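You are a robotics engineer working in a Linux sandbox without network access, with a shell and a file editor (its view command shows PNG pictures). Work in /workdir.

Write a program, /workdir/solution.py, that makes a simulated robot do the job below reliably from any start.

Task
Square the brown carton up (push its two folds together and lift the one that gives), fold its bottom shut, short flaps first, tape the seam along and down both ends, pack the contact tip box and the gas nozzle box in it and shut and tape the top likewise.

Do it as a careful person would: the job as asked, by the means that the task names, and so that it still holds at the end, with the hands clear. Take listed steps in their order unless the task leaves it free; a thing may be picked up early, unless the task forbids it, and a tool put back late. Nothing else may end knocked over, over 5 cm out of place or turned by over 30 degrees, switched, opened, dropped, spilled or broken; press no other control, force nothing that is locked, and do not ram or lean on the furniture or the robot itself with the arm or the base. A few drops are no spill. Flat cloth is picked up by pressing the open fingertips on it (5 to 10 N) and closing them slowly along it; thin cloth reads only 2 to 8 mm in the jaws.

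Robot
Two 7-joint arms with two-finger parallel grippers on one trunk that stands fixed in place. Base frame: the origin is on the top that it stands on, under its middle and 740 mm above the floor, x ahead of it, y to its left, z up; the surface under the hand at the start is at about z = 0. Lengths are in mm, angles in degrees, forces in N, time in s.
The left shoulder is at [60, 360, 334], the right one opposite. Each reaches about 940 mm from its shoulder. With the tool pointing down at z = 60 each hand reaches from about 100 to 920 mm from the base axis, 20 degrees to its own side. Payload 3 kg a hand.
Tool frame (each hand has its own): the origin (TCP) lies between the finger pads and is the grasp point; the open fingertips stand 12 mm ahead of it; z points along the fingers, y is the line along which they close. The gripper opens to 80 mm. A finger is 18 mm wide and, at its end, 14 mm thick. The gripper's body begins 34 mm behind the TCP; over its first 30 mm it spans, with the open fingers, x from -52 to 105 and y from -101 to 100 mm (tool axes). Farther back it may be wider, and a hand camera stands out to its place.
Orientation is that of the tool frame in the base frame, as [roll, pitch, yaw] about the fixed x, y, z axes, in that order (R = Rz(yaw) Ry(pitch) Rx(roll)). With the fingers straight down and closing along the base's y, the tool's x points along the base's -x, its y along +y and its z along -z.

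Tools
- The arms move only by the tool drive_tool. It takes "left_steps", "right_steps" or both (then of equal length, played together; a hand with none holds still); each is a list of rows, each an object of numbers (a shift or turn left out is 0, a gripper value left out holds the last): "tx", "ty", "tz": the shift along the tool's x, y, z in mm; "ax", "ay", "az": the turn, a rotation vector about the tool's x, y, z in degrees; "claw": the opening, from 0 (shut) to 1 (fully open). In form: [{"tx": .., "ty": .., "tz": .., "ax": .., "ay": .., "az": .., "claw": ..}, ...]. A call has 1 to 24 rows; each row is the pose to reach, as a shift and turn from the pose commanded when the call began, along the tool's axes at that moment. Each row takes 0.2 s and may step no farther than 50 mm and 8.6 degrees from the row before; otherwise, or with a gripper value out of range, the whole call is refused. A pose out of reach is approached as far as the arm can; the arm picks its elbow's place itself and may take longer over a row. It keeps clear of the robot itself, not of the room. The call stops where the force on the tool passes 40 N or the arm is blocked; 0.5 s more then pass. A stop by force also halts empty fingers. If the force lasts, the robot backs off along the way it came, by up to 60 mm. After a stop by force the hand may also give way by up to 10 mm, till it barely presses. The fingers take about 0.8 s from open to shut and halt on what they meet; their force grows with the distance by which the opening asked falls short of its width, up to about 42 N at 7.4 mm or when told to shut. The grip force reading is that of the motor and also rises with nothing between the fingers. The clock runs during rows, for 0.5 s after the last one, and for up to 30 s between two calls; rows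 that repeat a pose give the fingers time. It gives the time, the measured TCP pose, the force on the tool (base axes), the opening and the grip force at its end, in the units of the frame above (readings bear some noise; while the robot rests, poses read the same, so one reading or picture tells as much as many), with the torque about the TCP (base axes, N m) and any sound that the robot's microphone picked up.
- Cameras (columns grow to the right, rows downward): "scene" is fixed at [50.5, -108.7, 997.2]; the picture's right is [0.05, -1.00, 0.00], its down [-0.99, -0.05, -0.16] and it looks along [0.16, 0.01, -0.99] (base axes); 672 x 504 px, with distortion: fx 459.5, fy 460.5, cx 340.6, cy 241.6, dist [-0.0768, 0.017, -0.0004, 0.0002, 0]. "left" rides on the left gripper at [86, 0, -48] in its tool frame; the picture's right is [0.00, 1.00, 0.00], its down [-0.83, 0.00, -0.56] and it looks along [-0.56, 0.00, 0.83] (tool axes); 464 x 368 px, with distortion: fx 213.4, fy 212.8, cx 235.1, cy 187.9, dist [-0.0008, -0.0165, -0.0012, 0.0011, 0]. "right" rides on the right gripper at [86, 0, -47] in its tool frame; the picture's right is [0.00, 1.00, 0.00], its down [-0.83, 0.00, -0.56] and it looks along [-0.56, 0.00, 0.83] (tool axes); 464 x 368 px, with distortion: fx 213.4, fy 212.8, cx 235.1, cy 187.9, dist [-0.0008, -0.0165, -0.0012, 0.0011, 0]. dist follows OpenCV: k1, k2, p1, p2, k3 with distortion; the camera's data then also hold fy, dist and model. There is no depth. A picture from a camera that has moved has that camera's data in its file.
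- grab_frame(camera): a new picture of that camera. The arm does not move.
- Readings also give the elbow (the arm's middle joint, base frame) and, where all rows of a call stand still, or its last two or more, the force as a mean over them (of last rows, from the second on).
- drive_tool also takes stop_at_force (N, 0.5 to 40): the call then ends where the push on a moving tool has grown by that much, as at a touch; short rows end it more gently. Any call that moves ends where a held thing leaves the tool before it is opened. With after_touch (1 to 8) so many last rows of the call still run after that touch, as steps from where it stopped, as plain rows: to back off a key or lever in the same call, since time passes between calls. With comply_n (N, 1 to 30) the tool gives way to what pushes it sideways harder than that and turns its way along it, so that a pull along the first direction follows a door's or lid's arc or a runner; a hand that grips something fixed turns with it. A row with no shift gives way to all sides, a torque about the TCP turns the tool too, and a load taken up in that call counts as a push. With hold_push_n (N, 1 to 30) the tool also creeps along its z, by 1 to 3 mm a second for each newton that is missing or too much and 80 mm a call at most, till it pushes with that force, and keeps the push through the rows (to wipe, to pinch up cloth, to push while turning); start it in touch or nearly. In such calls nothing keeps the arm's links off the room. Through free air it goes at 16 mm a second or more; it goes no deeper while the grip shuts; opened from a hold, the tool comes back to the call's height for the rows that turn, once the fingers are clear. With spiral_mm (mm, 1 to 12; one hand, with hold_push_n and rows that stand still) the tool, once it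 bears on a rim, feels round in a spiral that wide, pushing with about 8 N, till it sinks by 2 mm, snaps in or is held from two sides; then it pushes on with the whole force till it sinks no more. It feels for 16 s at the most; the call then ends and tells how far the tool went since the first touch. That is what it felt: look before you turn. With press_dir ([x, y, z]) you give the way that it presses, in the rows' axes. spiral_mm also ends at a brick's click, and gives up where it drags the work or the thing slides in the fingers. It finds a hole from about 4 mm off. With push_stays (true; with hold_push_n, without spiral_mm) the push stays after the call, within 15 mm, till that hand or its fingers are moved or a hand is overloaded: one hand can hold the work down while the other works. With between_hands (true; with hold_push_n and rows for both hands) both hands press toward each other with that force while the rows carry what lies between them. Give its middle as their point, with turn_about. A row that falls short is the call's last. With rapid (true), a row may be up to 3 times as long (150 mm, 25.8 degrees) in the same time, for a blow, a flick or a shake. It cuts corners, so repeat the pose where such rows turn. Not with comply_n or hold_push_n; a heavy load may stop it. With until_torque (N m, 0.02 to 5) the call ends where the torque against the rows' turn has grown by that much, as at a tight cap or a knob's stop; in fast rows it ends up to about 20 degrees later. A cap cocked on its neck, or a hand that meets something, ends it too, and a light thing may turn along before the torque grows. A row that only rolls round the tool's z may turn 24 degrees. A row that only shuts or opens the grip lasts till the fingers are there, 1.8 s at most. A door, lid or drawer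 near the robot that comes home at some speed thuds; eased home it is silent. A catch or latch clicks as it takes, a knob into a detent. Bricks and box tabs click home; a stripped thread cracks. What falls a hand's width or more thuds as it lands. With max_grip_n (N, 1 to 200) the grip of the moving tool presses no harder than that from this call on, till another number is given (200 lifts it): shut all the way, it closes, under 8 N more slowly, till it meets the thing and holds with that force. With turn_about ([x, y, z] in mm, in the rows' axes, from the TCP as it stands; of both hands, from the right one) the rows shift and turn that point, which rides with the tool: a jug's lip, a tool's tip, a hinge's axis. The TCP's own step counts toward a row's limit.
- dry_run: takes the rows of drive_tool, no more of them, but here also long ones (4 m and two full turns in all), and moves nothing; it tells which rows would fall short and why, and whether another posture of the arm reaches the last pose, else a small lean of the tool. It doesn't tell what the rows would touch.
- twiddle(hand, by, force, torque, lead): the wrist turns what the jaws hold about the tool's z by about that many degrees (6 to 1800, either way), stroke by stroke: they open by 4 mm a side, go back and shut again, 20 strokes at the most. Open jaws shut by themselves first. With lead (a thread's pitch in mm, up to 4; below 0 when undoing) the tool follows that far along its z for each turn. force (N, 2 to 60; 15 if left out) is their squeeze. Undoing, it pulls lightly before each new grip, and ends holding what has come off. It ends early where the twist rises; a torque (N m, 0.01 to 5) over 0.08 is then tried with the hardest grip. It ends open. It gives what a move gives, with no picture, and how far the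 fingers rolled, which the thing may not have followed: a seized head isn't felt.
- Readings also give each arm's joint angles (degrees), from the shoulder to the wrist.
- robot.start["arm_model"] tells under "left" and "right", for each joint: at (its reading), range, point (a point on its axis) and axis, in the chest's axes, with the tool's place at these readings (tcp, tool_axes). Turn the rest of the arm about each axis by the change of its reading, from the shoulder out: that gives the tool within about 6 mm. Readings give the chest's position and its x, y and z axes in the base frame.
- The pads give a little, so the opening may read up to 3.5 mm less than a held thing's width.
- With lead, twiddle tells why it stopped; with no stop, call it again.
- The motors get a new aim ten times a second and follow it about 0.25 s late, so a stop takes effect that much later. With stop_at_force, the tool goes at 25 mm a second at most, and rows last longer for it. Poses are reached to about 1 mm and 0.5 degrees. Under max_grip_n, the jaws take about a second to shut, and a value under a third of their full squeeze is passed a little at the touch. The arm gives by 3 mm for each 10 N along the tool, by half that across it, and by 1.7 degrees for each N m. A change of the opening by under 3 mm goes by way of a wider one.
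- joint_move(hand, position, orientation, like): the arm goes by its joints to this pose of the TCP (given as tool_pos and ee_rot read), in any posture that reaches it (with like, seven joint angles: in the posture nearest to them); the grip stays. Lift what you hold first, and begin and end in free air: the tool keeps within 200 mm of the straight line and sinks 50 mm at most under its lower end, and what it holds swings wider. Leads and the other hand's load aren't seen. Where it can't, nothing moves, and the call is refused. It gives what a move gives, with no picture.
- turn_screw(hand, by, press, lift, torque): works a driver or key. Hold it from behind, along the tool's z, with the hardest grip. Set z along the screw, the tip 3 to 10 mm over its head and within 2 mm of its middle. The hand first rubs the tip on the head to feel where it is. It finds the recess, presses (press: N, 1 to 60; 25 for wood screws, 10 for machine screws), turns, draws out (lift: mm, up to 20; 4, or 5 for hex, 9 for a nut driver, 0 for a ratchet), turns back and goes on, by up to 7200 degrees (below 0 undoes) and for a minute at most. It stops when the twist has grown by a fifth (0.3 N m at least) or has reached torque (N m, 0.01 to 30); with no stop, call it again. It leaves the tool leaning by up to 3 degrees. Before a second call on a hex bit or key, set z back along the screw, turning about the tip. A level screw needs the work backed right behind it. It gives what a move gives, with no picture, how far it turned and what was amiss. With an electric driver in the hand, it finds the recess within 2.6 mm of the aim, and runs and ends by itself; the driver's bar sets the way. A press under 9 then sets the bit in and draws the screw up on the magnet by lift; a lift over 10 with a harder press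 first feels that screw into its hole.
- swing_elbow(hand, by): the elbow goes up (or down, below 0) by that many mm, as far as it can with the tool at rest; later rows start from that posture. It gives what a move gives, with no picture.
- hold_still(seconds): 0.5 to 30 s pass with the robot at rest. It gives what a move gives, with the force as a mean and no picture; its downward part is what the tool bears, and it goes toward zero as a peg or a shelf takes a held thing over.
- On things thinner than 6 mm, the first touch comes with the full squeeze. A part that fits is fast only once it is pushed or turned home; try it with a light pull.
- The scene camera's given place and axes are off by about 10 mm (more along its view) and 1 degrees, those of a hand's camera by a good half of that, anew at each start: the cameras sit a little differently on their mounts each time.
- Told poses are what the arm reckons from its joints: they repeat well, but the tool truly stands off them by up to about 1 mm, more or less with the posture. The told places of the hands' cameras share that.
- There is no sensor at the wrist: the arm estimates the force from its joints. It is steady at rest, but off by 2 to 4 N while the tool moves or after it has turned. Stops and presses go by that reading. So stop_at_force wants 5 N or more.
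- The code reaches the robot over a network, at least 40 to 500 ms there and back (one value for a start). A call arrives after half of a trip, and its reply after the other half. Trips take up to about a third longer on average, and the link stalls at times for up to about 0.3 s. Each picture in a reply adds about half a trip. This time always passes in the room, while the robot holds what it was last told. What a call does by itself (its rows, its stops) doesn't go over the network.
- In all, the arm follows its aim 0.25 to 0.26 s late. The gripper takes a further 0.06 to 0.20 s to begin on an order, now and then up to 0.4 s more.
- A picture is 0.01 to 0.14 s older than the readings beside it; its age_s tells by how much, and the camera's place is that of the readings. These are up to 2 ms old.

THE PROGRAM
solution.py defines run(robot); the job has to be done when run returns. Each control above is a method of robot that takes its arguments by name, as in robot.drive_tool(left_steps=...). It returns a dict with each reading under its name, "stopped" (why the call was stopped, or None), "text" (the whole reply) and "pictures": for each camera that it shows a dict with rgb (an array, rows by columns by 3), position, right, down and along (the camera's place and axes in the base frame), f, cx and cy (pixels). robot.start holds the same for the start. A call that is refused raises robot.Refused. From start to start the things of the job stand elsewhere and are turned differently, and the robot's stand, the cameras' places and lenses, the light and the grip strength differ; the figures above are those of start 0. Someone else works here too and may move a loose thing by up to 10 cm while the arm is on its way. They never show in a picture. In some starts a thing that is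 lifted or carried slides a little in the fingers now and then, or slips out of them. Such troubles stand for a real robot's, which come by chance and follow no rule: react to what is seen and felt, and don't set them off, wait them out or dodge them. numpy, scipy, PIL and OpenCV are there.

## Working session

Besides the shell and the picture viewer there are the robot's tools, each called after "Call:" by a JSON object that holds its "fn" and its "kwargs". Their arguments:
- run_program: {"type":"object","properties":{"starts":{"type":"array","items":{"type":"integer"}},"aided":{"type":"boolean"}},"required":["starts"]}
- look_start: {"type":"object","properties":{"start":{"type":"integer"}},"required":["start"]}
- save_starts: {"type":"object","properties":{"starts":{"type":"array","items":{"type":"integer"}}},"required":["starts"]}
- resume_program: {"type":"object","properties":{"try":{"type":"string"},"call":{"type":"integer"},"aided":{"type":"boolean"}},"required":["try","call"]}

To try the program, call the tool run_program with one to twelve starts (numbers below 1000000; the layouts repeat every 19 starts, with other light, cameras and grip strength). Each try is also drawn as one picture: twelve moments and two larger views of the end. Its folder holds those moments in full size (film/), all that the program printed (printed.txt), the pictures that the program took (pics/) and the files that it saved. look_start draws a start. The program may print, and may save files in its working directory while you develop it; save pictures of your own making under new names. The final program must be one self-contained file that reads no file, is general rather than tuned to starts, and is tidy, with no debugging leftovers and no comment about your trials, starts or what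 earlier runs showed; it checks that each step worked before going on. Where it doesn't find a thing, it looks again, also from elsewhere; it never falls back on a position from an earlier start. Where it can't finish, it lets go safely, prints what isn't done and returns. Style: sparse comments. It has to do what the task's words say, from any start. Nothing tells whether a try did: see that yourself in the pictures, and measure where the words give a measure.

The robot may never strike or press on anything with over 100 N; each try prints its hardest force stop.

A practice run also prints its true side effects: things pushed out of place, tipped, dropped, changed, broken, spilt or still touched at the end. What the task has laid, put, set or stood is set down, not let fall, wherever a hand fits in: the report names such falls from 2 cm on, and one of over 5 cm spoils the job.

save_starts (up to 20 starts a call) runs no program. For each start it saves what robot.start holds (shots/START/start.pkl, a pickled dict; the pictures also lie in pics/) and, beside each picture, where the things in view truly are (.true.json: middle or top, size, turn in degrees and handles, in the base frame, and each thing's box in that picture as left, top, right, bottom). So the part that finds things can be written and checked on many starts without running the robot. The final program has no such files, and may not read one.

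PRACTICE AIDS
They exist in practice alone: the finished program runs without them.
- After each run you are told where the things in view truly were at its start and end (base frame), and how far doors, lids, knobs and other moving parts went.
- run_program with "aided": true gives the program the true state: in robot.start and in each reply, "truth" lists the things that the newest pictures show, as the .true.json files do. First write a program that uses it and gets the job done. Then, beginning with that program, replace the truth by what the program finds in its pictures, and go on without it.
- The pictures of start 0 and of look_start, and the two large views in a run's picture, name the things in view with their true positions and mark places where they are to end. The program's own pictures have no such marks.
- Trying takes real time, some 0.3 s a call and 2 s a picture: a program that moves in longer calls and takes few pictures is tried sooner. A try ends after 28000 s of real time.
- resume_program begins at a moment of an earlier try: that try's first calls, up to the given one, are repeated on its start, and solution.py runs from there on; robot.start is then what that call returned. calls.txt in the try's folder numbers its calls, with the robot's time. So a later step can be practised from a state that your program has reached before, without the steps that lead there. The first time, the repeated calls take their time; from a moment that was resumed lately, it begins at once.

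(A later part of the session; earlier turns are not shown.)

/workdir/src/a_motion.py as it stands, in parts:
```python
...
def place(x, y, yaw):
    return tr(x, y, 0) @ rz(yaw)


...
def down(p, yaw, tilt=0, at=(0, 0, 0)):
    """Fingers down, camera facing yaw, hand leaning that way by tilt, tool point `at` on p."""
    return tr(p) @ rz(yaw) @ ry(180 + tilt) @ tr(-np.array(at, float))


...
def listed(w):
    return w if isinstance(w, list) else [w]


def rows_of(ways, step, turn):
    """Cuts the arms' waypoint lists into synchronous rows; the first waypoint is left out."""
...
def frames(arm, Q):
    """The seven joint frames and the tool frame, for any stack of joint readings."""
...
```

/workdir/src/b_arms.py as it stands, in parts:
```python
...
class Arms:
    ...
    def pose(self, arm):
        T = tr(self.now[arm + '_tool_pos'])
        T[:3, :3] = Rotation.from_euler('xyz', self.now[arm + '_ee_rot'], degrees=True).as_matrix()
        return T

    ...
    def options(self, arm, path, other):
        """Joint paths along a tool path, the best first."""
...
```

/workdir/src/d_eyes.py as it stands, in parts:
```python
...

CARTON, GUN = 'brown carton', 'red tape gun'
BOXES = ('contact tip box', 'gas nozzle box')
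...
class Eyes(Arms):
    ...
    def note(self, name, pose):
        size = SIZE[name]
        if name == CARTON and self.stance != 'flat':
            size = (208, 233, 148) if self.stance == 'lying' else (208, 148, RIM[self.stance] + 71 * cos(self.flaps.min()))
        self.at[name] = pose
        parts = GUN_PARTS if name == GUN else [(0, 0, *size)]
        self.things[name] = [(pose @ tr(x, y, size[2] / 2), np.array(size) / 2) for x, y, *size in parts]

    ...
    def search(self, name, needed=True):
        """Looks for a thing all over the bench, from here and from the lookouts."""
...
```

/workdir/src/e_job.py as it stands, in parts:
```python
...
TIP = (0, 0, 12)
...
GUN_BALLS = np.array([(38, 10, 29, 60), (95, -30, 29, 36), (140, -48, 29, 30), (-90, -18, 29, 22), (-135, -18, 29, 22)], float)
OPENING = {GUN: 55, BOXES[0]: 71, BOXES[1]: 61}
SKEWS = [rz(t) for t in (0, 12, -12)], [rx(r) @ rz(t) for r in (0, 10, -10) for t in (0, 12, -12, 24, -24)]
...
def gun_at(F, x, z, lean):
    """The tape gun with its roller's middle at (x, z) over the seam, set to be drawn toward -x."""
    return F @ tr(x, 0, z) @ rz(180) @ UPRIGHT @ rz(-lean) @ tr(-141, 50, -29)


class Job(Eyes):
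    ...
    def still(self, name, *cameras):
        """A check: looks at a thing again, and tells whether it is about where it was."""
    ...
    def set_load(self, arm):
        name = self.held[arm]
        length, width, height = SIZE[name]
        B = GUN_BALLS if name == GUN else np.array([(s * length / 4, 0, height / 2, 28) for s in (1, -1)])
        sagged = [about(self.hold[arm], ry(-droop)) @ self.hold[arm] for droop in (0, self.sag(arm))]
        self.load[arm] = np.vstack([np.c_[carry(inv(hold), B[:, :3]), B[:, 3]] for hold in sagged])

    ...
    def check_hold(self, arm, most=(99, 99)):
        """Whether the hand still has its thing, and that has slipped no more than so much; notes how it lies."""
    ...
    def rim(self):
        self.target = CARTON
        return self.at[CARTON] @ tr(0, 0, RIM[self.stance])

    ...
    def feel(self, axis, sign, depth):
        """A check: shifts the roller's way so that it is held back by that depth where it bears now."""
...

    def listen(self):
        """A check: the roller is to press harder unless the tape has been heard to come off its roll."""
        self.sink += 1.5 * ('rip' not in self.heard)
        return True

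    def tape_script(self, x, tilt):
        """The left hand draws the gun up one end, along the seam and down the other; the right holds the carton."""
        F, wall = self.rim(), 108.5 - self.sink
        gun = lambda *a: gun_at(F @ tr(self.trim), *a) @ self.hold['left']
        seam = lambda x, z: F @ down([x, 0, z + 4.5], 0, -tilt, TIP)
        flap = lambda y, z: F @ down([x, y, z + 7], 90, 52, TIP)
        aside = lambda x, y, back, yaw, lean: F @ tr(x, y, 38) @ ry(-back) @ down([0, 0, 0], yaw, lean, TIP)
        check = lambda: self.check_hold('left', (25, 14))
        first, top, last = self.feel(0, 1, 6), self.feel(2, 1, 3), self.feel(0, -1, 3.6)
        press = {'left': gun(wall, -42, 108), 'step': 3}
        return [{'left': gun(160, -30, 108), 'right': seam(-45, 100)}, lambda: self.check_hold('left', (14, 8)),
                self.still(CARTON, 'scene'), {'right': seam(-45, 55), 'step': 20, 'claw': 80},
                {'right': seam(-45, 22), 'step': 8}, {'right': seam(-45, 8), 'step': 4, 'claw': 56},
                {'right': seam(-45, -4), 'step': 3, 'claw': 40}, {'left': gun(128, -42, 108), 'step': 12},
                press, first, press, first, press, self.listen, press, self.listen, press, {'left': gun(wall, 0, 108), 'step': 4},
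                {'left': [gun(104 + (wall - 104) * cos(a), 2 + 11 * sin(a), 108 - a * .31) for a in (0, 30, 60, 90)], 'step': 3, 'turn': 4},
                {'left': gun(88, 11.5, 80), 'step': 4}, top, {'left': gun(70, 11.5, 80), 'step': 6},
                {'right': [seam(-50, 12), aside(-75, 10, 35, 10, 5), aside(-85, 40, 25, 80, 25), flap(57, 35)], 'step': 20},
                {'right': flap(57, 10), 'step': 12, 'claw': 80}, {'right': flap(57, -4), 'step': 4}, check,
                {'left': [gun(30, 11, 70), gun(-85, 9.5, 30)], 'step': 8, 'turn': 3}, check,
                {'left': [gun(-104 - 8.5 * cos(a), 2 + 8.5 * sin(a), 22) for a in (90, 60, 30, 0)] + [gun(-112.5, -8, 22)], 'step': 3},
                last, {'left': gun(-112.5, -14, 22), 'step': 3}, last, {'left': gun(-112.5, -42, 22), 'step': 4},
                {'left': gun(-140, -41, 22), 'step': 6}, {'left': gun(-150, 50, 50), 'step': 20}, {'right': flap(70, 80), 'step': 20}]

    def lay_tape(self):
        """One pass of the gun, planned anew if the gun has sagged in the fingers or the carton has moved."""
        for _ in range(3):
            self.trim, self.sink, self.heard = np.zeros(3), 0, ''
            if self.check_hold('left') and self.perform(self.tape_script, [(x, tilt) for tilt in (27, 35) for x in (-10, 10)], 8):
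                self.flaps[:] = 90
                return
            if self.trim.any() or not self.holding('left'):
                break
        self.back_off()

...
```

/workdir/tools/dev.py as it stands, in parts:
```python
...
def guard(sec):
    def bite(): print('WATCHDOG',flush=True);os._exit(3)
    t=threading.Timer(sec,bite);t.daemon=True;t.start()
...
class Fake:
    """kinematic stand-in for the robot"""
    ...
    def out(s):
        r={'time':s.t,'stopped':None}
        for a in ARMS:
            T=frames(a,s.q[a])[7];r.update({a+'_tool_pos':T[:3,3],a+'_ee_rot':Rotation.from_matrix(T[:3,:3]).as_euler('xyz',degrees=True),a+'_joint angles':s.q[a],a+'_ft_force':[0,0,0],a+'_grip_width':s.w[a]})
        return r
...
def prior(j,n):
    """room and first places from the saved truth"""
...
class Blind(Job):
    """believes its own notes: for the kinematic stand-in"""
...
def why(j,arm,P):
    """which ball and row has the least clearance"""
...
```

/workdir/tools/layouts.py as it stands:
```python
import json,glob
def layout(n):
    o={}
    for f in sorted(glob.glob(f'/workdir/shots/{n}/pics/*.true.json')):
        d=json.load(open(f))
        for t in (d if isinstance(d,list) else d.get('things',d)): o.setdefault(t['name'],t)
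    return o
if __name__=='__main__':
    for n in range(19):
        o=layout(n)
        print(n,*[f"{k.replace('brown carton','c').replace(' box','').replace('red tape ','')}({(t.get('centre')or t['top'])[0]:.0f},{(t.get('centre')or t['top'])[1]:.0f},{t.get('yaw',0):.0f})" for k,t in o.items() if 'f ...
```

```bash
cd /workdir; cat exp/tw.py; cat exp/cp.py; python3 exp/cp.py 047_start58 2>&1 | head -40
```

```text
import sys,re
for run in sys.argv[1:]:
    L=[re.sub(r' +',' ',l).replace('[ ','[') for l in open(f'runs/{run}/log.txt').read().split('\n')]
    i=0
    while i<len(L):
        if 'tape_script' in L[i]:
            j=next((k for k in range(i,len(L)) if 'TAPE' in L[k]),len(L)-1);S=L[i:j+1]
            t=[k for k,l in enumerate(S) if 'trim' in l]
            if len(t)>=5:
                see=[l for l in S[:t[0]] if 'see#' in l][-1]
                print(run,S[-1],re.search(r'err.*?\] \S+',see).group(0),[l.split('true')[-1] for l in S[:t[0]] if 'hold#' in l][-1])
                f=lambda l:re.sub(r' w22.*?\]| l p\[.*?\]','',l).split(' ',1)[-1] if 'trim' not in l else l.strip()[4:]
                print('   ',' | '.join(f(l) for l in S[t[0]-1:t[2]+1]))
                print('   ',' | '.join(f(l) for l in S[t[3]-1:t[4]+2]))
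            i=j
        i+=1
exec(open('/workdir/tools/replay.py').read())
class S:pass
for run in sys.argv[1:]:
    o=[];F0=None
    for f in sorted(glob.glob(f'/workdir/runs/{run}/look*.pkl')):
        d=pickle.load(open(f,'rb'))
        if d['stance'] not in RIM or d['flaps'].min()==0:continue
        s=S();s.stance=d['stance'];s.flaps=np.zeros(4);p=true_pose(d['truth'],CARTON,s)
        F=d['at'][CARTON];t=''
        if p is not None:D=inv(F)@p;t=f'({D[0,3]:.0f},{D[1,3]:.0f},{heading(D):.0f})'
        g=d['truth'].get(GUN)
        if g and d['held'].get('left')==GUN:
            T=tr(d['now']['left_tool_pos']);T[:3,:3]=Rotation.from_euler('xyz',d['now']['left_ee_rot'],degrees=True).as_matrix()
            r=carry(inv(F)@T@inv(d['hold']['left']),ROLLER)
            if abs(r[1])<20:t+=f"R{r[0]:.0f} w{d['now']['left_grip_width']:.0f}"
        if t:o.append(f"{f[-7:-4]}{d['what'][:1]}{t}")
    print(run,*o)
047_start58 018w(1,1,0) 019w(-1,1,0) 020s(-1,0,0) 021s(-1,0,0) 022s(-1,0,0)R160 w22 023s(-1,0,0)R160 w22 024s(-1,1,0)R69 w22 025s(-1,1,0)R-85 w22 026s(1,3,1) 027s(1,3,1) 028w(1,3,1) 029s(-1,1,-0) 030s(-1,1,-0) 031s(-1,1,0)R160 w22 032s(-1,1,0)R160 w22 033s(-98,-2,2)R70 w22 034s(-98,-2,2)R-85 w22 037w(-98,-2,2) 038w(-1,0,0) 039s(-1,1,-0) 040s(-1,1,-0) 041s(-1,1,-0)R160 w22 042s(-1,1,-0)R160 w22 043s(-1,1,-0)R72 w24 044s(-1,0,-0)R-87 w22 046s(-0,3,-0) 047w(-0,2,0) 048s(-1,1,-0) 064w(-1,0,0) 065s(-1,1,-0) 066s(-1,1,-0) 067s(-1,1,-0)R160 w22 068s(-1,1,-0)R160 w22 069s(-1,0,0)R70 w22 070s(-1,0,0)R-86 w22 072s(-0,1,0) 073w(-0,0,0) 074s(-1,0,0)
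```

```bash
cd /workdir; grep -n "tape_script" runs/047_start58/log.txt; awk '/tape_script/{n++} n==1||n==2' runs/047_start58/log.txt | sed 's/  */ /g;s/\[ /[/g;s/brown carton/c/g' | sed 's/ q\[[^]]*\]//g' | cut -c1-170 | awk '/tape_script/{p=1} p{print} /TAPE/{p=0}' | grep -v "^ > \(put\|pick\)" | head -100
```

```text
171: > tape_script [-10, 35] 10 l[  20  -11  -26  142    1  114 -194] m15 c61 r[-41  80 100 148 -89  53  22] m17 c17 3.3s
226: > tape_script [-10, 35] 7 l[  54  -21  -60  143   -3  114 -182] m27 c40 r[-49  43 102 151 -61  20  10] m17 c11 4.2s
291: > tape_script [-10, 35] 8 l[  20  -10  -26  142    1  114 -194] m15 c62 r[ 83 -15 -17 153  47  13 -68] m12 c14 3.5s
451: > tape_script [-10, 27] 12 l[-100   50   92  145  -18  110 -158] m23 c30 r[-37  44  89 148 -71  26  16] m21 c20 1.3s
 > tape_script [-10, 35] 10 l[20 -11 -26 142 1 114 -194] m15 c61 r[-41 80 100 148 -89 53 22] m17 c17 3.3s
REFUSED joint_move left [16. 20. -27. 75. 5. 153. -204.] it found no way there; nothing moved
 hold#22 0.78 [0.1 -0. -2.4] 3 true [0.9 0.4 -2.3] 2
 see#23 brown c bottom up s 0.04 0.00 LOST err [0. 1.] -0.0 [86. 86. 46. 45.] skew -0
431 r p[273 74 231] lag[-0.1 0.4 0.1] 0.2d F[-2 -4 4] w80 
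433 r p[273 74 200] lag[-0.2 0.5 1.4] 0.2d F[-1 -4 8] w80 
434 r p[273 74 188] lag[-0.3 0.4 3.4] 0.2d F[0 -5 12] w55 
436 r p[272 73 179] lag[-0.6 0.3 6.4] 0.5d F[0 -5 19] w42 
438 l p[274 342 287] lag[-0.3 0.4 0.2] 0.3d F[4 -1 -3] w22 
440 l p[274 323 287] lag[0. 1.2 0.2] 1.3d F[3 2 -3] w22 heard:rip
 trim [-1.1 0. 0. ]
441 l p[274 323 288] lag[0.3 1.9 0.5] 1.3d F[3 2 -2] w22 
 trim [-1.5 0. 0. ]
442 l p[274 322 287] lag[-0.4 1.4 -0.2] 1.3d F[3 2 -2] w22 
443 l p[274 322 287] lag[-0.4 1.3 -0.1] 1.3d F[3 2 -2] w22 
444 l p[274 322 287] lag[-0.4 1.3 -0.1] 1.3d F[3 2 -3] w22 
447 l p[274 322 328] lag[-0.2 1.3 -0.9] 1.1d F[4 4 -3] w22 heard:rip, rip
456 l p[274 228 364] lag[0.2 0. 0.4] 0.3d F[3 0 -2] w22 
458 l p[274 211 366] lag[0. -0. 3.2] 0.4d F[2 -1 7] w22 
 trim [-1.5 0. 0.3]
459 l p[274 193 366] lag[0.4 -0. 2.8] 0.4d F[3 0 9] w22 heard:rip
464 r p[207 115 212] lag[0.1 0.1 1.1] 0.3d F[0 -6 4] w40 
465 r p[206 115 186] lag[-0.1 0.3 0.1] 0.1d F[1 -6 6] w80 
467 r p[206 116 178] lag[-0.5 0.6 5.6] 0.4d F[2 -11 23] w80 
 hold#24 0.80 [0. -0. -0.] 0 true [0.3 0.6 0.1] -0
477 l p[274 -106 293] lag[0.2 0.7 -0.1] 0.5d F[2 1 -2] w22 heard:rip, rip, rip
 hold#25 0.84 [0. -0. -0.] 0 true [0.2 1.5 -0.3] -0
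483 l p[274 -150 256] lag[-0.2 -1. 1.4] 1.0d F[3 -4 -2] w22 heard:rip, rip
 trim [-0.7 0. 0.3]
484 l p[274 -151 252] lag[-0.3 -2.8 3.6] 0.2d F[4 -8 4] w22 
 trim [0.2 0. 0.3]
487 l p[274 -148 220] lag[0.5 -0.2 0.1] 0.4d F[2 2 -6] w22 
489 l p[274 -175 221] lag[-0.1 0. -0. ] 0.4d F[2 0 -7] w22 
491 l p[274 -120 376] lag[0.3 -0.4 -0.2] 0.4d F[0 1 -7] w22 
493 r p[193 115 256] lag[-0.8 -0.1 0. ] 0.3d F[0 -5 2] w80 
 hold#26 0.73 [0. -0. -0.] 0 true [0.3 -0.4 1. ] -1
 hold#27 0.86 [0. -0. -0.] 0 true [0.1 -0.1 0.3] -1
519 l p[229 557 48] lag[-0.3 0.1 0.1] 0.2d F[0 0 -8] w22 
521 l p[229 558 30] lag[0. 0.5 1.2] 0.1d F[2 1 -3] w22 
523 l p[229 558 30] lag[0. 0.5 1.1] 0.4d F[1 0 2] w46 
525 l p[258 555 85] lag[0. -0.5 0.5] 0.1d F[0 0 0] w46 
526 l p[258 555 85] lag[0. -0.4 0.2] 0.1d F[0 0 1] w80 
530 r p[533 -401 400] lag[-0.6 0.1 0.3] 0.2d F[-2 -3 0] w80 
 see#28 brown c bottom up slr 0.80 0.94 [271. 127.1] 90.9 err [0.8 1.1] -0.0 [90. 90. 90. 90.] skew -0 90
 TAPE bottom up [64 26]
 > tape_script [-10, 35] 7 l[54 -21 -60 143 -3 114 -182] m27 c40 r[-49 43 102 151 -61 20 10] m17 c11 4.2s
REFUSED joint_move left [49. -14. -65. 137. -21. 115. -163.] it found no way there; nothing moved
 hold#31 0.80 [-0.9 -0. -2.1] 3 true [0.6 0. -2.3] 3
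 see#32 brown c bottom up s 0.78 0.88 [269.1 131.9] 91.2 err [-1. 5.9] 0.3 [90. 90. 90. 90.] skew 1
587 r p[272 76 231] lag[0.1 0.3 0.1] 0.2d F[-1 -5 4] w80 
588 r p[272 75 199] lag[0. 0.2 0.3] 0.2d F[0 -4 4] w80 
590 r p[272 75 185] lag[-0.3 0.2 0.5] 0.2d F[-3 -4 4] w56 
592 r p[271 75 179] lag[-0.8 0. 6.3] 0.6d F[0 -8 32] w40 
593 l p[268 344 286] lag[-0.3 0.3 0.1] 0.1d F[5 0 2] w22 
595 l p[269 325 286] lag[0.1 0.9 0. ] 1.5d F[2 3 4] w22 
 trim [-0.7 0. 0. ]
596 l p[269 325 286] lag[-0. 1.6 0. ] 1.5d F[2 3 4] w22 
 trim [-0.8 0. 0. ]
597 l p[269 325 286] lag[-0. 1.7 0. ] 1.4d F[2 2 4] w22 
598 l p[269 322 286] lag[-0. 0.6 0.3] 1.6d F[2 4 4] w22 
599 l p[270 321 286] lag[0.4 1.4 0.2] 1.6d F[2 3 4] w22 
602 l p[269 322 328] lag[0.3 1.5 -0.5] 1.4d F[2 4 2] w22 heard:rip, rip
611 l p[270 231 363] lag[-0.1 0.4 -0.3] 0.2d F[3 0 2] w22 
613 l p[271 216 364] lag[0.1 1.6 2. ] 1.7d F[2 4 10] w22 
 trim [-0.8 0. -0.9]
615 l p[271 198 363] lag[-0.1 1.5 1.9] 2.0d F[1 3 9] w25 
619 r p[205 116 212] lag[0.2 0.1 0.4] 0.2d F[2 -6 3] w40 
620 r p[204 116 186] lag[-0.2 0.2 0.1] 0.1d F[1 -5 4] w80 
622 r p[205 117 177] lag[0.1 0.6 4.5] 1.1d F[2 -7 21] w80 
 hold#33 0.82 [4.7 -0. 0.7] -1 true [5. -0.1 1.4] -1
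632 l p[275 -106 294] lag[-0.3 0.6 0.4] 0.2d F[2 3 2] w22 heard:rip, rip
 hold#34 0.83 [-0. -0. 0.] -0 true [1.5 2. 0.6] -0
638 l p[276 -150 256] lag[-0.6 -0.2 1.6] 1.1d F[1 -1 5] w24 heard:rip, rip
 trim [4.2 0. -0.9]
640 l p[276 -145 250] lag[0. 0.3 1.3] 1.2d F[1 0 5] w25 heard:rip
 trim [9.2 0. -0.9]
642 l p[275 -140 222] lag[-1. 0. 1.5] 1.5d F[2 1 6] w28 heard:rip
644 l p[276 -167 222] lag[-0.7 0.7 0.9] 1.2d F[2 4 4] w28 
646 l p[275 -110 378] lag[-0.4 0.5 0.1] 0.2d F[2 1 0] w22 heard:rip
648 r p[192 116 257] lag[0.2 0.2 0.7] 0.2d F[1 -5 3] w80 
 hold#35 0.81 [6.7 -0. 1.4] -2 true [6.9 0.1 2.1] -1
 hold#36 0.87 [-0. -0. -0.] -0 true [0. -0.4 -0.4] 2
673 l p[240 556 48] lag[0.6 -0. -0.2] 0.3d F[1 1 -3] w22 
675 l p[240 556 30] lag[0.4 0.1 0.4] 1.1d F[0 0 -2] w22 
677 l p[240 556 29] lag[0.3 0.2 -0.6] 0.1d F[0 1 -2] w46 
679 l p[266 555 86] lag[0.1 -0. -0. ] 0.1d F[2 0 0] w46 
680 l p[266 555 86] lag[0. -0. -0.2] 0.1d F[2 0 0] w80 
684 r p[533 -401 400] lag[-0.3 -0. -0.3] 0.1d F[-2 -3 0] w80 
 see#37 brown c bottom up slr 0.79 0.95 [274.8 29.5] 92.7 err [0.6 0.5] 0.1 [90. 90. 90. 90.] skew 0 90
 TAPE bottom up [64 28]
```

```bash
cd /workdir; python3 exp/cp.py 047_start45 047_start38 | cut -c1-1500; awk '/tape_script/{p=1} p{print} /TAPE/{p=0}' runs/047_start45/log.txt | sed 's/  */ /g;s/\[ /[/g;s/brown carton/c/g' | sed 's/ q\[[^]]*\]//g' | cut -c1-130 > /tmp/t45.txt; grep -n "tape_script\|TAPE" /tmp/t45.txt
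```

```text
047_start45 019w(1,1,-0) 020s(-2,2,-0) 021s(-2,2,-0) 022s(-2,2,-0)R160 w22 023s(-2,2,-0)R160 w22 024s(-5,1,-0)R72 w25 025s(-5,1,-0)R-87 w23 026s(-6,2,-0) 027s(-6,2,-0) 028w(-5,2,-0) 029s(-1,2,-0) 030s(-1,2,-0) 031s(-1,2,-0)R159 w22 032s(-1,2,-0)R159 w22 033s(-95,1,2)R66 w22 034s(-95,1,2)R-87 w23 037w(-95,1,2) 038w(-1,1,-0) 039s(-1,1,-0) 040s(-1,1,-0) 041s(-1,1,-0)R160 w22 042s(-1,1,-0)R160 w22 043s(-1,1,-0)R68 w22 044s(-1,1,-0)R-87 w22 046s(11,5,3) 047w(11,5,3) 048w(-0,1,0) 049s(-1,1,-0) 050s(-1,1,-0) 051s(-1,2,-0)R159 w22 052s(-1,2,-0)R159 w22 053s(-1,1,-0)R66 w22 054s(-1,1,-0)R-89 w22 056s(-0,2,0) 057w(0,2,-0) 058s(-1,2,-0) 074w(-0,0,-0) 075s(-1,0,0) 076s(-1,0,0) 077s(-1,1,0)R160 w22 078s(-1,1,0)R160 w22 079s(-1,1,0)R67 w22 080s(-1,1,0)R-87 w22 082s(-0,2,1) 083w(-0,2,0) 084s(-1,1,-0) 085s(-1,1,-0) 086s(-1,1,-0)R160 w22 087s(-1,1,-0)R160 w22 088s(-1,1,-0)R68 w22 089s(-0,1,-0)R-87 w22 091s(-0,2,0) 092w(-0,2,0) 093s(-1,1,0) 094s(-1,1,0) 095s(-0,1,0)R160 w22 096s(-0,1,0)R160 w22 097s(-0,1,0)R68 w22
047_start38 022w(1,3,-0) 023w(-3,1,0) 024s(-1,1,-0) 025s(-1,1,-0) 026s(-1,1,-0) 027w(-1,1,-0) 028s(-1,1,-0) 029s(-1,1,-0) 030s(-1,1,-0)R160 w22 031s(-1,1,-0) 032s(-1,1,-0)R160 w22 033s(-1,1,-0)R160 w22 034s(-101,2,2)R69 w22 035s(-102,2,2)R-86 w23 037s(-102,3,2) 038w(-102,3,2) 039w(-2,0,-0) 040s(-1,1,-0) 041s(-1,1,-0) 042s(-1,1,-0)R161 w22 043s(-1,1,-0)R161 w22 044s(-114,1,3)R67 w22 045s(-114,1,3)R-88 w23 046s(-114,3,3)R-143 w22 047s(-114,3,3) 048w(-114,3,3) 049w(-1,1,-0) 050s(-1,2,-0) 051s(-1,2,-0) 052s(-1,2,-0) 053s(-1,2,-0)
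1: > tape_script [-10, 27] 14 l[14 -12 -24 142 1 112 -194] m15 c69 r[-45 40 102 144 -47 30 -2] m20 c32 0.7s
46: TAPE bottom up [64 8]
47: > tape_script [-10, 27] 14 l[12 -12 -21 142 2 112 -194] m15 c70 r[-46 40 102 145 -48 30 -2] m20 c33 0.8s
91: TAPE bottom up [64 8]
92: > tape_script [-10, 27] 14 l[23 -11 -30 140 0 112 -194] m15 c78 r[-56 26 113 149 -25 21 -14] m15 c25 0.8s
136: TAPE bottom up [64 8]
137: > tape_script [-10, 27] 14 l[29 -9 -35 139 0 114 -194] m15 c69 r[-56 27 113 149 -25 21 -14] m16 c25 0.8s
181: TAPE bottom up [64 64]
182: > tape_script [-10, 27] 13 l[-95 44 89 141 -17 109 -164] m22 c53 r[-37 58 90 145 -82 38 22] m21 c28 0.9s
226: TAPE upright [26 24]
227: > tape_script [-10, 27] 13 l[-99 52 91 142 -20 110 -158] m21 c27 r[-37 64 90 145 -85 43 22] m20 c28 1.2s
271: TAPE upright [26 68]
272: > tape_script [-10, 27] 13 l[-97 51 90 142 -19 111 -158] m22 c29 r[-36 67 91 145 -86 46 22] m20 c28 0.9s
```

```bash
cd /workdir; sed -n '1,30p;47,76p' /tmp/t45.txt | grep -v "hold#\|see#"; awk '/tape_script/{p=1} p{print} /TAPE/{p=0}' runs/047_start38/log.txt | sed 's/  */ /g;s/\[ /[/g;s/brown carton/c/g' | sed 's/ q\[[^]]*\]//g' | cut -c1-130 > /tmp/t38.txt; grep -n "tape_script\|TAPE" /tmp/t38.txt
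```

```text
 > tape_script [-10, 27] 14 l[14 -12 -24 142 1 112 -194] m15 c69 r[-45 40 102 144 -47 30 -2] m20 c32 0.7s
REFUSED joint_move left [11. 20. -26. 75. 6. 151. -203.] it found no way there; nothing moved
374 r p[292 90 232] lag[-0.4 0.3 0.3] 0.1d F[0 0 1] w80 
376 r p[293 90 201] lag[0.7 -0. 1.8] 0.1d F[-1 0 6] w80 
377 r p[293 90 188] lag[0.3 -0. 2.8] 0.3d F[0 0 9] w55 
378 r p[293 90 178] lag[0.5 0.1 4.7] 0.2d F[0 0 17] w40 
380 l p[278 356 287] lag[-0. -0.2 -0.2] 0.1d F[2 -2 -3] w22 
382 l p[279 337 286] lag[0.1 0.7 -0.5] 1.3d F[3 4 -3] w22 heard:rip
 trim [-1.4 0. 0. ]
382 l p[280 337 287] lag[0.3 1.3 -0.1] 1.4d F[2 4 -3] w22 
 trim [-2. 0. 0.]
383 l p[279 336 287] lag[0. 1.7 -0. ] 1.4d F[2 3 -3] w22 
384 l p[279 336 287] lag[0. 1.7 0.1] 1.4d F[2 3 -3] w22 
385 l p[279 336 287] lag[0. 1.7 0.1] 1.4d F[1 3 -3] w22 
388 l p[280 335 329] lag[0.4 0.7 0.6] 1.3d F[1 2 -6] w22 
396 l p[285 242 364] lag[0. -0.1 0.4] 0.0d F[2 -1 -3] w22 
398 l p[286 226 365] lag[0.2 0.5 2.4] 1.3d F[2 3 2] w23 
 trim [-2. 0. -0.6]
399 l p[287 209 364] lag[-0.2 1.5 2.4] 1.5d F[1 4 4] w25 
404 r p[223 126 212] lag[-0.8 -0. 0.1] 0.2d F[-2 -1 0] w40 
405 r p[224 126 186] lag[0.3 -0.4 -0.2] 0.1d F[-2 1 1] w80 
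406 r p[224 126 178] lag[-0.2 -0. 5.1] 0.3d F[0 -2 21] w80 
415 l p[304 -88 291] lag[0.1 0.1 0.4] 0.2d F[2 -1 1] w23 heard:rip, rip, rip
421 l p[306 -134 254] lag[-0.9 0.3 0.8] 0.9d F[0 -3 2] w24 heard:rip
 trim [3. 0. -0.6]
422 l p[306 -129 248] lag[-1. -0. 1.1] 0.9d F[-1 -3 2] w25 
 > tape_script [-10, 27] 14 l[12 -12 -21 142 2 112 -194] m15 c70 r[-46 40 102 145 -48 30 -2] m20 c33 0.8s
506 r p[292 86 232] lag[-0.9 0. -0.3] 0.2d F[0 -1 0] w80 
508 r p[292 86 200] lag[-0.6 0. 0.3] 0.2d F[0 -2 0] w80 
509 r p[293 86 186] lag[-0.2 0.2 0.4] 0.2d F[0 -2 2] w56 
510 r p[294 86 178] lag[0.7 -0.1 5. ] 0.2d F[-1 -4 17] w40 
512 l p[278 352 286] lag[-1. -0.1 -0.1] 0.2d F[1 1 -3] w22 
514 l p[280 334 287] lag[-0. 1.1 0. ] 1.2d F[1 5 -3] w22 heard:rip
 trim [-1.5 0. 0. ]
514 l p[280 333 287] lag[0.2 1.6 0.4] 1.2d F[1 5 -4] w22 
 trim [-2.3 0. 0. ]
515 l p[280 332 286] lag[0. 1.3 -0.2] 1.2d F[1 4 -4] w22 
516 l p[280 332 286] lag[0. 1.3 -0.2] 1.2d F[1 4 -4] w22 
517 l p[280 332 286] lag[0. 1.3 -0.2] 1.2d F[1 4 -4] w22 
520 l p[280 331 329] lag[0.1 0.6 0. ] 1.1d F[2 4 -6] w22 heard:rip, rip
528 l p[286 238 364] lag[0.3 -0.1 0.7] 0.3d F[0 2 -1] w22 
530 l p[287 223 364] lag[0.8 1.1 1.9] 1.3d F[-1 7 4] w23 
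 trim [-2.3 0. -1. ]
531 l p[287 205 363] lag[-0.1 1.3 2.2] 1.5d F[0 6 5] w25 
535 r p[225 122 212] lag[0.2 0.2 0.3] 0.3d F[-2 1 1] w40 
536 r p[225 122 186] lag[0.3 -0.6 -0.4] 0.3d F[-1 0 2] w80 
538 r p[225 122 177] lag[0.1 -0. 4.3] 1.1d F[0 0 17] w80 
547 l p[304 -95 292] lag[-0.1 0.5 0. ] 0.2d F[0 2 -1] w23 heard:rip, rip
553 l p[307 -138 254] lag[-0.1 0.1 1.1] 1.1d F[0 1 3] w24 heard:rip, rip
 trim [2.7 0. -1. ]
554 l p[306 -134 247] lag[-0.5 -0.2 0.6] 1.2d F[-1 -1 3] w25 heard:rip
 trim [7.7 0. -1. ]
1: > tape_script [-10, 27] 9 l[-96 83 99 136 -18 127 -128] m16 c30 r[-44 50 101 145 -62 37 10] m19 c15 1.4s
18: > tape_script [-10, 27] 13 l[-97 47 94 136 -10 122 -158] m31 c24 r[-56 27 113 149 -26 21 -14] m16 c26 1.3s
22: > tape_script [-10, 27] 15 l[-100 70 101 138 -18 121 -140] m25 c36 r[-56 27 113 149 -26 21 -14] m16 c26 0.8s
66: TAPE bottom up [64 -84]
67: > tape_script [-10, 27] 14 l[-96 83 99 136 -18 127 -128] m16 c31 r[-57 26 113 149 -25 21 -14] m15 c25 0.9s
111: TAPE bottom up [64 -68]
112: > tape_script [-10, 35] -54 l[-92 -63 74 138 25 121 112] m-157 c15 r[-57 27 112 153 -20 9 -20] m13 c25 11.1s
```

```bash
cd /workdir; cat > exp/hr.py <<'E'
import sys,re,glob
for run in sys.argv[1:]:
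  for d in sorted(glob.glob(f'runs/{run}*/log.txt')):
    L=[re.sub(r' +',' ',l).replace('[ ','[') for l in open(d).read().split('\n')]
    for i,l in enumerate(L):
        if 'tape_script' in l:
            j=next((k for k in range(i+1,len(L)) if 'TAPE' in L[k] or 'tape_script' in L[k] or '> put' in L[k]),len(L)-1)
            t=next((L[k] for k in range(i,len(L)) if 'TAPE' in L[k]),'')
            S=[x for x in L[i:j] if ' l p[' in x]
            if len(S)<8:continue
            o=[]
            for x in S[1:-1]:
                h=x.split('heard:')[-1] if 'heard' in x else ''
                a=re.search(r'(\d\.\d)d',x).group(1);w=int(re.search(r' w(\d+)',x).group(1))
                o.append(a+('!' if w>22 else '')+''.join(s.strip()[0].upper() for s in h.split(',') if s.strip()))
            print(d[5:16],t[6:].replace('bottom up','b').replace('upright','u'),*o)
E
python3 exp/hr.py 046 047
```

```text
046_start39 b [62 64] 0.2 0.2 0.2 0.9 1.2R 1.2R 0.2R 1.5! 0.6! 0.2!RRR 1.0R 1.2 1.2R 0.2
046_start39 u [8 68] 1.0 1.2 1.1 0.3R 0.3 0.5R 0.3RR 0.6R 0.9R 1.0R 0.5
046_start39 u [8 68] 1.0 1.0 1.0 0.2 0.3R 0.4R 0.2RR 0.8RR 1.4R 1.2R 0.3
046_start39 u [8 68] 0.3 0.2 0.9 1.2 1.1 0.2 0.3R 0.4R 0.2RR 0.7RR 0.7 0.6RR 0.2
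046_start39  0.8R 1.0 1.0RR 0.3 0.3R 0.4R 0.2RR 0.5RR 1.1R 1.1R 0.1
046_start40 b [46 66] 0.7 1.2 1.2R 0.1R 0.4 0.6R 0.3RR 0.2R 0.3R 0.3R 0.2
046_start40 u [68 68] 0.8 1.1R 1.2RR 0.1R 0.3 0.6R 0.5RR 0.3R 0.3R 0.4R 0.2
046_start45 b [-104 -104] 0.2 0.2 0.2 0.2 0.2 0.2
046_start45 b [-104 -104] 0.4 0.4 0.4 0.4 0.4 0.4
046_start45 b [-104 -104] 0.2 0.2 0.2 0.2 0.2 0.2
046_start45 b [-104 -104] 0.2 0.2 0.2 0.2 0.2 0.2
046_start45 b [-104 -104] 0.2 0.2 0.2 0.2 0.2 0.2
046_start45 b [-104 -104] 0.2 0.2 0.2 0.1 0.1 0.1
046_start46 b [24 24] 1.1 1.2 1.2 0.2R 1.6! 0.9! 0.3RR 0.5RR 1.3 0.7 0.4
046_start46 b [64 64] 1.0 1.3R 1.2 0.4R 0.6 0.6R 0.2RR 0.5R 0.1R 0.5R 0.1
046_start51 b [44 64] 0.8 1.2 1.3R 0.1 0.4R 0.4R 0.2RR 0.5R 0.8R 0.6R 0.2
046_start51 u [26 68] 1.1 1.2 1.1R 0.2 0.4R 0.4R 0.3RR 0.4RR 0.8 0.8R 0.2
046_start51 u [68 68] 0.9 1.2R 1.3R 0.3R 0.2 0.3R 0.2RR 0.3R 0.7R 0.8R 0.2
047_start38 b [64 -84] 0.1! 0.2! 0.2! 0.3! 0.1 0.2
047_start38 b [64 -84] 1.3 1.3 1.4 1.4 1.5 1.3!RR 0.3 1.4! 1.6! 0.3!RR 0.9!RRR 1.0! 1.5!R 1.2!R
047_start38 b [64 -68] 1.2R 1.2 1.2 1.2 1.2 1.2R 0.4 1.4! 1.7! 0.2!RR 1.0!RR 1.1!R 1.6!R 1.1!R
047_start44 b [64 64] 1.5R 1.5 1.5 1.5 1.5 1.5RR 0.1 0.2 0.3R 0.7RR 0.7RR 0.8 1.0RR 0.3
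047_start44 u [68 68] 1.7R 1.7 1.7 1.7 1.7 1.6RR 0.2 0.3 0.5R 0.7RR 0.6RR 0.9 1.1RRSR 0.5
047_start45 b [64 8] 1.3R 1.4 1.4 1.4 1.4 1.3 0.0 1.3! 1.5! 0.2!RRR 0.9!R 0.9! 1.2!R 0.9!
047_start45 b [64 8] 1.2R 1.2 1.2 1.2 1.2 1.1RR 0.3 1.3! 1.5! 0.2!RR 1.1!RR 1.2!R 1.5! 1.0!
047_start45 b [64 8] 1.3R 1.3 1.3 1.3 1.3 1.4R 0.2 1.2! 0.2R 0.3RR 0.5!R 0.4! 0.8! 0.5!
047_start45 b [64 64] 1.1R 1.1 1.2 1.1 1.1 1.0!R 0.4 1.4! 0.4R 0.1RR 0.2R 0.6R 0.7R 0.1
047_start45 u [26 24] 1.2R 1.2SR 1.3 1.3 1.3 1.1SR 0.3 0.3 0.2R 0.3RR 0.6RR 0.5 0.7 0.5
047_start45 u [26 68] 1.3R 1.4SR 1.4 1.4 1.4 1.2 0.2 0.3 0.2R 0.2RR 0.8RR 1.5R 1.3R 0.4
047_start45  1.4RSR 1.4 1.4 1.4 1.4 1.0 0.2 0.3
047_start46 b [64 64] 1.5R 1.4 1.4 1.4 1.4 1.3R 0.1 1.8 0.6R 0.3RRR 0.7RR 0.6 1.3R 0.3
047_start46 u [68 68] 1.4R 1.4 1.4 1.4 1.4 1.4RR 0.1 0.2 0.3R 0.2RR 0.7RR 1.4R 1.5RSR 0.5
047_start55 b [64 8] 1.8 1.6 1.6 1.8 2.1 1.9RR 0.2 2.3 0.6R 0.3RRR 1.1!R 1.1! 2.2! 0.5
047_start55 b [64 8] 2.0R 1.6 1.6 1.6 1.6 1.6RR 0.0 0.6 0.5R 0.6RRR 1.9R 1.8! 2.8! 0.6!
047_start55 b [64 64] 1.7R 1.5 1.5 1.5 1.5 1.4RR 0.2 0.5 0.5R 0.4RR 0.7RR 1.2 1.2R 0.1
047_start55 u [68 68] 1.6R 1.6 1.6 1.6 1.6 1.5RR 0.1 0.3 0.6R 0.2RRR 0.9RR 1.6R 1.6RSR 0.7
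047_start58 b [64 26] 1.3R 1.3 1.3 1.3 1.3 1.1RR 0.3 0.4 0.4R 0.5RRR 1.0RR 0.2 0.4 0.4
047_start58 b [64 28] 1.5 1.5 1.4 1.6 1.6 1.4RR 0.2 1.7 2.0! 0.2RR 1.1!RR 1.2!R 1.5!R 1.2!
047_start58 b [64 66] 1.2R 1.2 1.2 1.2 1.2 1.1RR 0.3 1.9 1.8! 0.1RRR 0.6RR 1.2R 1.4R 0.4
047_start58 u [68 68] 1.3R 1.4SR 1.4 1.3 1.3 1.2SRR 0.2 0.6 0.6R 0.2RRR 0.9RR 1.6R 1.5RSR 0.6
```

```bash
cd /workdir; cat exp/wk.py; cat exp/all.py; python3 - <<'E'
import re
s=open('src/e_job.py').read()
a=s.index("    def tape_script(self, x, tilt):");b=s.index("    def lay_tape(self):")
new='''    def tape_script(self, x, tilt, lean):
        """The left hand draws the gun up one end, along the seam and down the other; the right holds the carton.

        The roller would catch on the carton's edges, so it rounds them clear and is pressed on anew behind each."""
        F, wall, tail = self.rim(), 111.5 - self.sink, TAIL[self.stance]
        gun = lambda *a: gun_at(F @ tr(self.trim), *a) @ self.hold['left']
        seam = lambda x, z: F @ down([x, 0, z + 4.5], 0, -tilt, TIP)
        flap = lambda y, z: F @ down([x, y, z + 7], 90, 52, TIP)
        aside = lambda x, y, back, yaw, lean: F @ tr(x, y, 38) @ ry(-back) @ down([0, 0, 0], yaw, lean, TIP)
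        check = lambda: self.check_hold('left', (25, 14))
        first, top, last = self.feel(0, 1, np.interp(lean, (110, 140), (5.6, 3.2))), self.feel(2, 1, 3), self.feel(0, -1, 2.8)
        start, end = {'left': gun(wall, 6 - tail, lean), 'step': 3}, {'left': gun(-114, -15, 22), 'step': 3}
        return [{'left': gun(160, 20 - tail, lean), 'right': seam(-45, 100)}, lambda: self.check_hold('left', (14, 8)),
                self.still(CARTON, 'scene'), {'right': seam(-45, 55), 'step': 20, 'claw': 80},
                {'right': seam(-45, 22), 'step': 8}, {'right': seam(-45, 8), 'step': 4, 'claw': 56},
                {'right': seam(-45, -4), 'step': 3, 'claw': 40}, {'left': gun(126, 6 - tail, lean), 'step': 12},
                start, first, start, first, start, self.listen, start, self.listen, start, {'left': gun(wall, 9, lean), 'step': 4},
                {'left': [gun(wall, 22, lean), gun(95, 20, 80)], 'step': 7, 'turn': 6}, self.untrim,
                {'left': gun(94, 11.5, 80), 'step': 3}, top, {'left': gun(70, 11.5, 80), 'step': 6},
                {'right': [seam(-50, 12), aside(-75, 10, 35, 10, 5), aside(-85, 40, 25, 80, 25), flap(57, 35)], 'step': 20},
                {'right': flap(57, 10), 'step': 12, 'claw': 80}, {'right': flap(57, -4), 'step': 4}, check,
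                {'left': [gun(30, 11, 70), gun(-100, 9.5, 32), gun(-122, 7, 22)], 'step': 8, 'turn': 3}, check, self.untrim,
                {'left': gun(-122, -15, 22), 'step': 7}, end, last, end, last, end, last, end,
                {'left': gun(-113.5, -4 - tail, 22), 'step': 4},
                {'left': gun(-140, -tail, 22), 'step': 6}, {'left': gun(-150, 50, 50), 'step': 20}, {'right': flap(70, 80), 'step': 20}]

'''
s=s[:a]+new+s[b:]
s=s.replace('''    def listen(self):''','''    def untrim(self):
        self.trim[:] = 0
        return True

    def listen(self):''')
s=s.replace("OPENING = {","TAIL = {'bottom up': 47, 'upright': 30}\nOPENING = {")
open('src/e_job.py','w').write(s)
E
```

```text
exec(open('/workdir/tools/dev.py').read())
guard(500)
n=int(sys.argv[1]);f=Fake(n);j=Blind(f);j.n=n;prior(j,n)
for b in (*BOXES,GUN):j.things.pop(b)
for a in ARMS:f.q[a]=REST.copy();f.T[a]=frames(a,REST)[7]
j.now=f.out();j.aim={a:j.pose(a) for a in ARMS};j.flaps[:]=40
for x,y in eval(sys.argv[2]):
    j.work=place(x,y,90);o=[]
    j.held['left']=GUN;j.hold['left']=down([-45,-17.4,30],180,25);j.set_load('left')
    for j.stance in RIM:
      j.note(CARTON,j.work);o.append(j.stance)
      for LEAN in (95,110,120,130):
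        v,w,P=j.select(j.tape_script,[(-10,27)],99);o.append('%.0f'%w)
      if P:o.append(why(j,'left',P['left'])[5:60])
    print(x,y,*o,flush=True)
exec(open('/workdir/tools/dev.py').read())
guard(1500)
import traceback
for n in map(int,sys.argv[1].split(',')):
    f=Fake(n);j=Blind(f);j.n=n;o=[];t0=time.time()
    s0=Arms.select
    def select(s,write,v,*a):
        r=s0(s,write,v,*a)
        if write.__name__=='<lambda>':return r
        if write.__name__=='pick_script' and sys._getframe(2).f_code.co_name=='shift':return r
        if r[1]<2 and r[2]:o.append(str([why(s,a,P) for a,P in r[2].items()]))
        if write.__name__!='view_script' or r[1]<5:o.append('%s%s:%.0f'%(write.__name__[:-7],''.join(a[0] for a in(r[2] or'')),r[1]))
        return r
    j.select=lambda *a:select(j,*a)
    try:
        for name,step in j.steps():step();o.append('|')
    except Trouble as e:o.append('TROUBLE '+str(e))
    print(n,*o,'sim %.0f cpu %.0f'%(f.t,time.time()-t0),j.work[0,3],flush=True)
```

```bash
cd /workdir; sed -i 's/for LEAN in (95,110,120,130):/for LEAN in (110,125,135,142):/; s/\[(-10,27)\],99/[(-10,27,LEAN)],99/' exp/wk.py; (python3 exp/wk.py 7 "[(264,120),(276,126),(288,132),(276,105)]" & python3 exp/wk.py 8 "[(264,120),(276,126),(288,132),(276,105)]"; wait) | cut -c1-220
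```

```text
264 120 bottom up 6 3 3 2 row 1/76 c30 leeway 3 [(47, 'stump', 0), (82, 'post3',  upright 7 3 3 -0 row 0/75 c17 leeway 3 [(41, 'stump', 0), (59, 'post3', 
264 120 bottom up 6 6 6 6 row 23/76 c24 leeway 17 [(24, 'stump', 0), (162, 'post3 upright 7 7 7 7 row 65/75 c23 leeway 19 [(23, 'leaflet', 15), (117, 'br
276 126 bottom up 8 4 3 2 row 1/76 c27 leeway 3 [(60, 'stump', 0), (93, 'post3',  upright 10 -0 -3 -5 row 0/75 c13 leeway 3 [(54, 'stump', 0), (71, 'post3', 
276 126 bottom up 8 8 8 8 row 0/76 c27 leeway 16 [(60, 'stump', 0), (93, 'post3', upright 8 8 8 8 row 65/75 c14 leeway 10 [(14, 'leaflet', 15), (109, 'br
288 132 bottom up 10 3 2 1 row 0/76 c23 leeway 3 [(73, 'stump', 0), (104, 'post3', upright 11 5 -3 -6 row 0/75 c10 leeway 3 [(67, 'stump', 0), (83, 'post3', 
288 132 bottom up 13 13 13 13 row 1/76 c31 leeway 23 [(73, 'stump', 0), (104, 'post3' upright 4 4 4 4 row 65/75 c6 leeway 9 [(6, 'leaflet', 15), (105, 'brown
276 105 bottom up 10 -0 -1 -2 row 8/76 c40 leeway 3 [(54, 'stump', 0), (82, 'post3',  upright 4 2 2 1 row 8/75 c25 leeway 3 [(47, 'stump', 0), (62, 'post3', 
276 105 bottom up 10 10 10 10 row 0/76 c32 leeway 18 [(57, 'stump', 0), (90, 'post3', upright 3 3 3 3 row 65/75 c10 leeway 12 [(10, 'leaflet', 15), (80, 'bro
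```

```bash
cd /workdir; grep -h "edge" runs/04[467]_start*/log.txt | cut -c1-50 | sort | uniq | head -30; cat > exp/wk2.py <<'E'
exec(open('/workdir/tools/dev.py').read())
guard(500)
n=int(sys.argv[1]);f=Fake(n);j=Blind(f);j.n=n;prior(j,n)
for b in (*BOXES,GUN):j.things.pop(b)
for a in ARMS:f.q[a]=REST.copy();f.T[a]=frames(a,REST)[7]
j.now=f.out();j.aim={a:j.pose(a) for a in ARMS};j.flaps[:]=40;j.bounds[1,1]=720
j.work=place(276,126,90)
for tilt in (25,18):
 j.held['left']=GUN;j.hold['left']=down([-45,-17.4,30],180,tilt);j.set_load('left')
 for j.stance in RIM:
  j.note(CARTON,j.work)
  for L in (110,122,135):
    sc=j.tape_script(-10,27,L);way=[T for s in sc if not callable(s) and 'left' in s for T in listed(s['left'])]
    rows=rows_of({'left':way[:1]+way},30,9)['left'];v,P=j.options('left',rows,False)
    seen=[]
    for vv,p in zip(v,P):
        if all(np.abs(p[0]-s).max()>70 for s in seen) and len(seen)<2:
            seen.append(p[0]);l=np.minimum(p-LOW,HIGH-p);i,k=np.unravel_index(l.argmin(),l.shape)
            print(tilt,j.stance,L,'%.0f'%vv,p[0].round().astype(int),f'J{k+1}@{i} {l.min():.0f}',why(j,'left',p)[5:50])
E
python3 exp/wk2.py 7
```

```text
   edge 356.0 [-280. -860.  800.  728.] {'wall fit
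   edge 360.0 [-280. -860.  800.  724.] {'wall fit
   edge 452.0 [-280. -860.  800.  728.] {'wall fit
   edge 500.0 [-280. -860.  800.  776.] {'wall fit
   edge 504.0 [-280. -860.  800.  680.] {'wall fit
   edge 740.0 [-350. -724.  740.  856.] {'wall fit
   edge 740.0 [-350. -728.  740.  856.] {'wall fit
   edge 740.0 [-350. -828.  740.  824.] {'wall fit
   edge 740.0 [-350. -828.  740.  828.] {'wall fit
25 bottom up 110 13 [-107   44  102  140  -10  117 -164] J3@38 24 row 10/45 c28 leeway 24 [(28, 'stump', 0), (1
25 bottom up 110 13 [  73  -44  -78  140  -10  117 -164] J6@30 29 row 10/45 c28 leeway 29 [(28, 'stump', 0), (1
25 bottom up 122 12 [  73  -46  -85  139  -14  118 -176] J6@32 30 row 0/47 c35 leeway 30 [(51, 'stump', 0), (11
25 bottom up 122 12 [-107   46   95  139  -14  118 -176] J3@40 22 row 0/47 c35 leeway 22 [(56, 'stump', 0), (11
25 bottom up 135 12 [-104   43   85  137  -15  116 -194] J7@0 15 row 0/48 c37 leeway 15 [(63, 'stump', 0), (10
25 bottom up 135 12 [  76  -43  -95  137  -15  116 -194] J7@0 15 row 0/48 c37 leeway 15 [(62, 'stump', 0), (10
25 upright 110 12 [-103   31   96  143  -10  108 -176] J3@37 21 row 8/44 c43 leeway 21 [(43, 'stump', 0), (97
25 upright 110 12 [  77  -31  -84  143  -10  108 -176] J2@37 26 row 8/44 c43 leeway 26 [(43, 'stump', 0), (97
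25 upright 122 12 [-101   41   86  141  -16  110 -182] J2@39 25 row 11/46 c44 leeway 25 [(44, 'stump', 0), (1
25 upright 122 12 [  79  -41  -94  141  -16  110 -182] J2@39 25 row 11/46 c44 leeway 25 [(44, 'stump', 0), (1
25 upright 135 11 [  83  -45 -104  138  -20  110 -194] J7@0 15 row 0/47 c24 leeway 15 [(56, 'stump', 0), (75
25 upright 135 11 [ -97   45   76  138  -20  110 -194] J7@0 15 row 0/47 c24 leeway 15 [(56, 'stump', 0), (75
18 bottom up 110 12 [  56   -9  -62  139   -1  118 -194] J7@0 15 row 10/45 c33 leeway 15 [(33, 'stump', 0), (1
18 bottom up 110 11 [-111   15  106  139   -3  119 -188] J3@38 15 row 10/45 c24 leeway 15 [(24, 'stump', 0), (1
18 bottom up 122 12 [-100   24   89  138   -8  118 -194] J7@0 15 row 10/47 c27 leeway 15 [(27, 'stump', 0), (1
18 bottom up 122 12 [  80  -24  -91  138   -8  118 -194] J7@0 15 row 10/47 c27 leeway 15 [(27, 'stump', 0), (1
18 bottom up 135 12 [  83  -43 -100  135  -16  120 -194] J7@0 15 row 15/48 c31 leeway 15 [(31, 'stump', 0), (1
18 bottom up 135 12 [ -97   43   80  135  -16  120 -194] J7@0 15 row 15/48 c31 leeway 15 [(31, 'stump', 0), (1
18 upright 110 13 [ -94   45   87  140  -14  115 -164] J2@37 26 row 8/44 c42 leeway 26 [(42, 'stump', 0), (90
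18 upright 110 12 [  88  -23  -95  141   -7  112 -182] J7@0 27 row 10/44 c41 leeway 27 [(41, 'stump', 0), (1
18 upright 122 12 [ -91   33   78  139  -14  112 -188] J7@0 21 row 2/46 c42 leeway 21 [(42, 'stump', 0), (68
18 upright 122 12 [  89  -33 -102  139  -14  112 -188] J7@0 21 row 2/46 c42 leeway 21 [(42, 'stump', 0), (68
18 upright 135 12 [ -91   46   71  135  -20  115 -194] J7@0 15 row 2/47 c27 leeway 15 [(40, 'stump', 0), (58
18 upright 135 8 [  93  -39 -112  136  -18  112 -200] J7@0 9 row 3/47 c40 leeway 9 [(40, 'stump', 0), (58,
```

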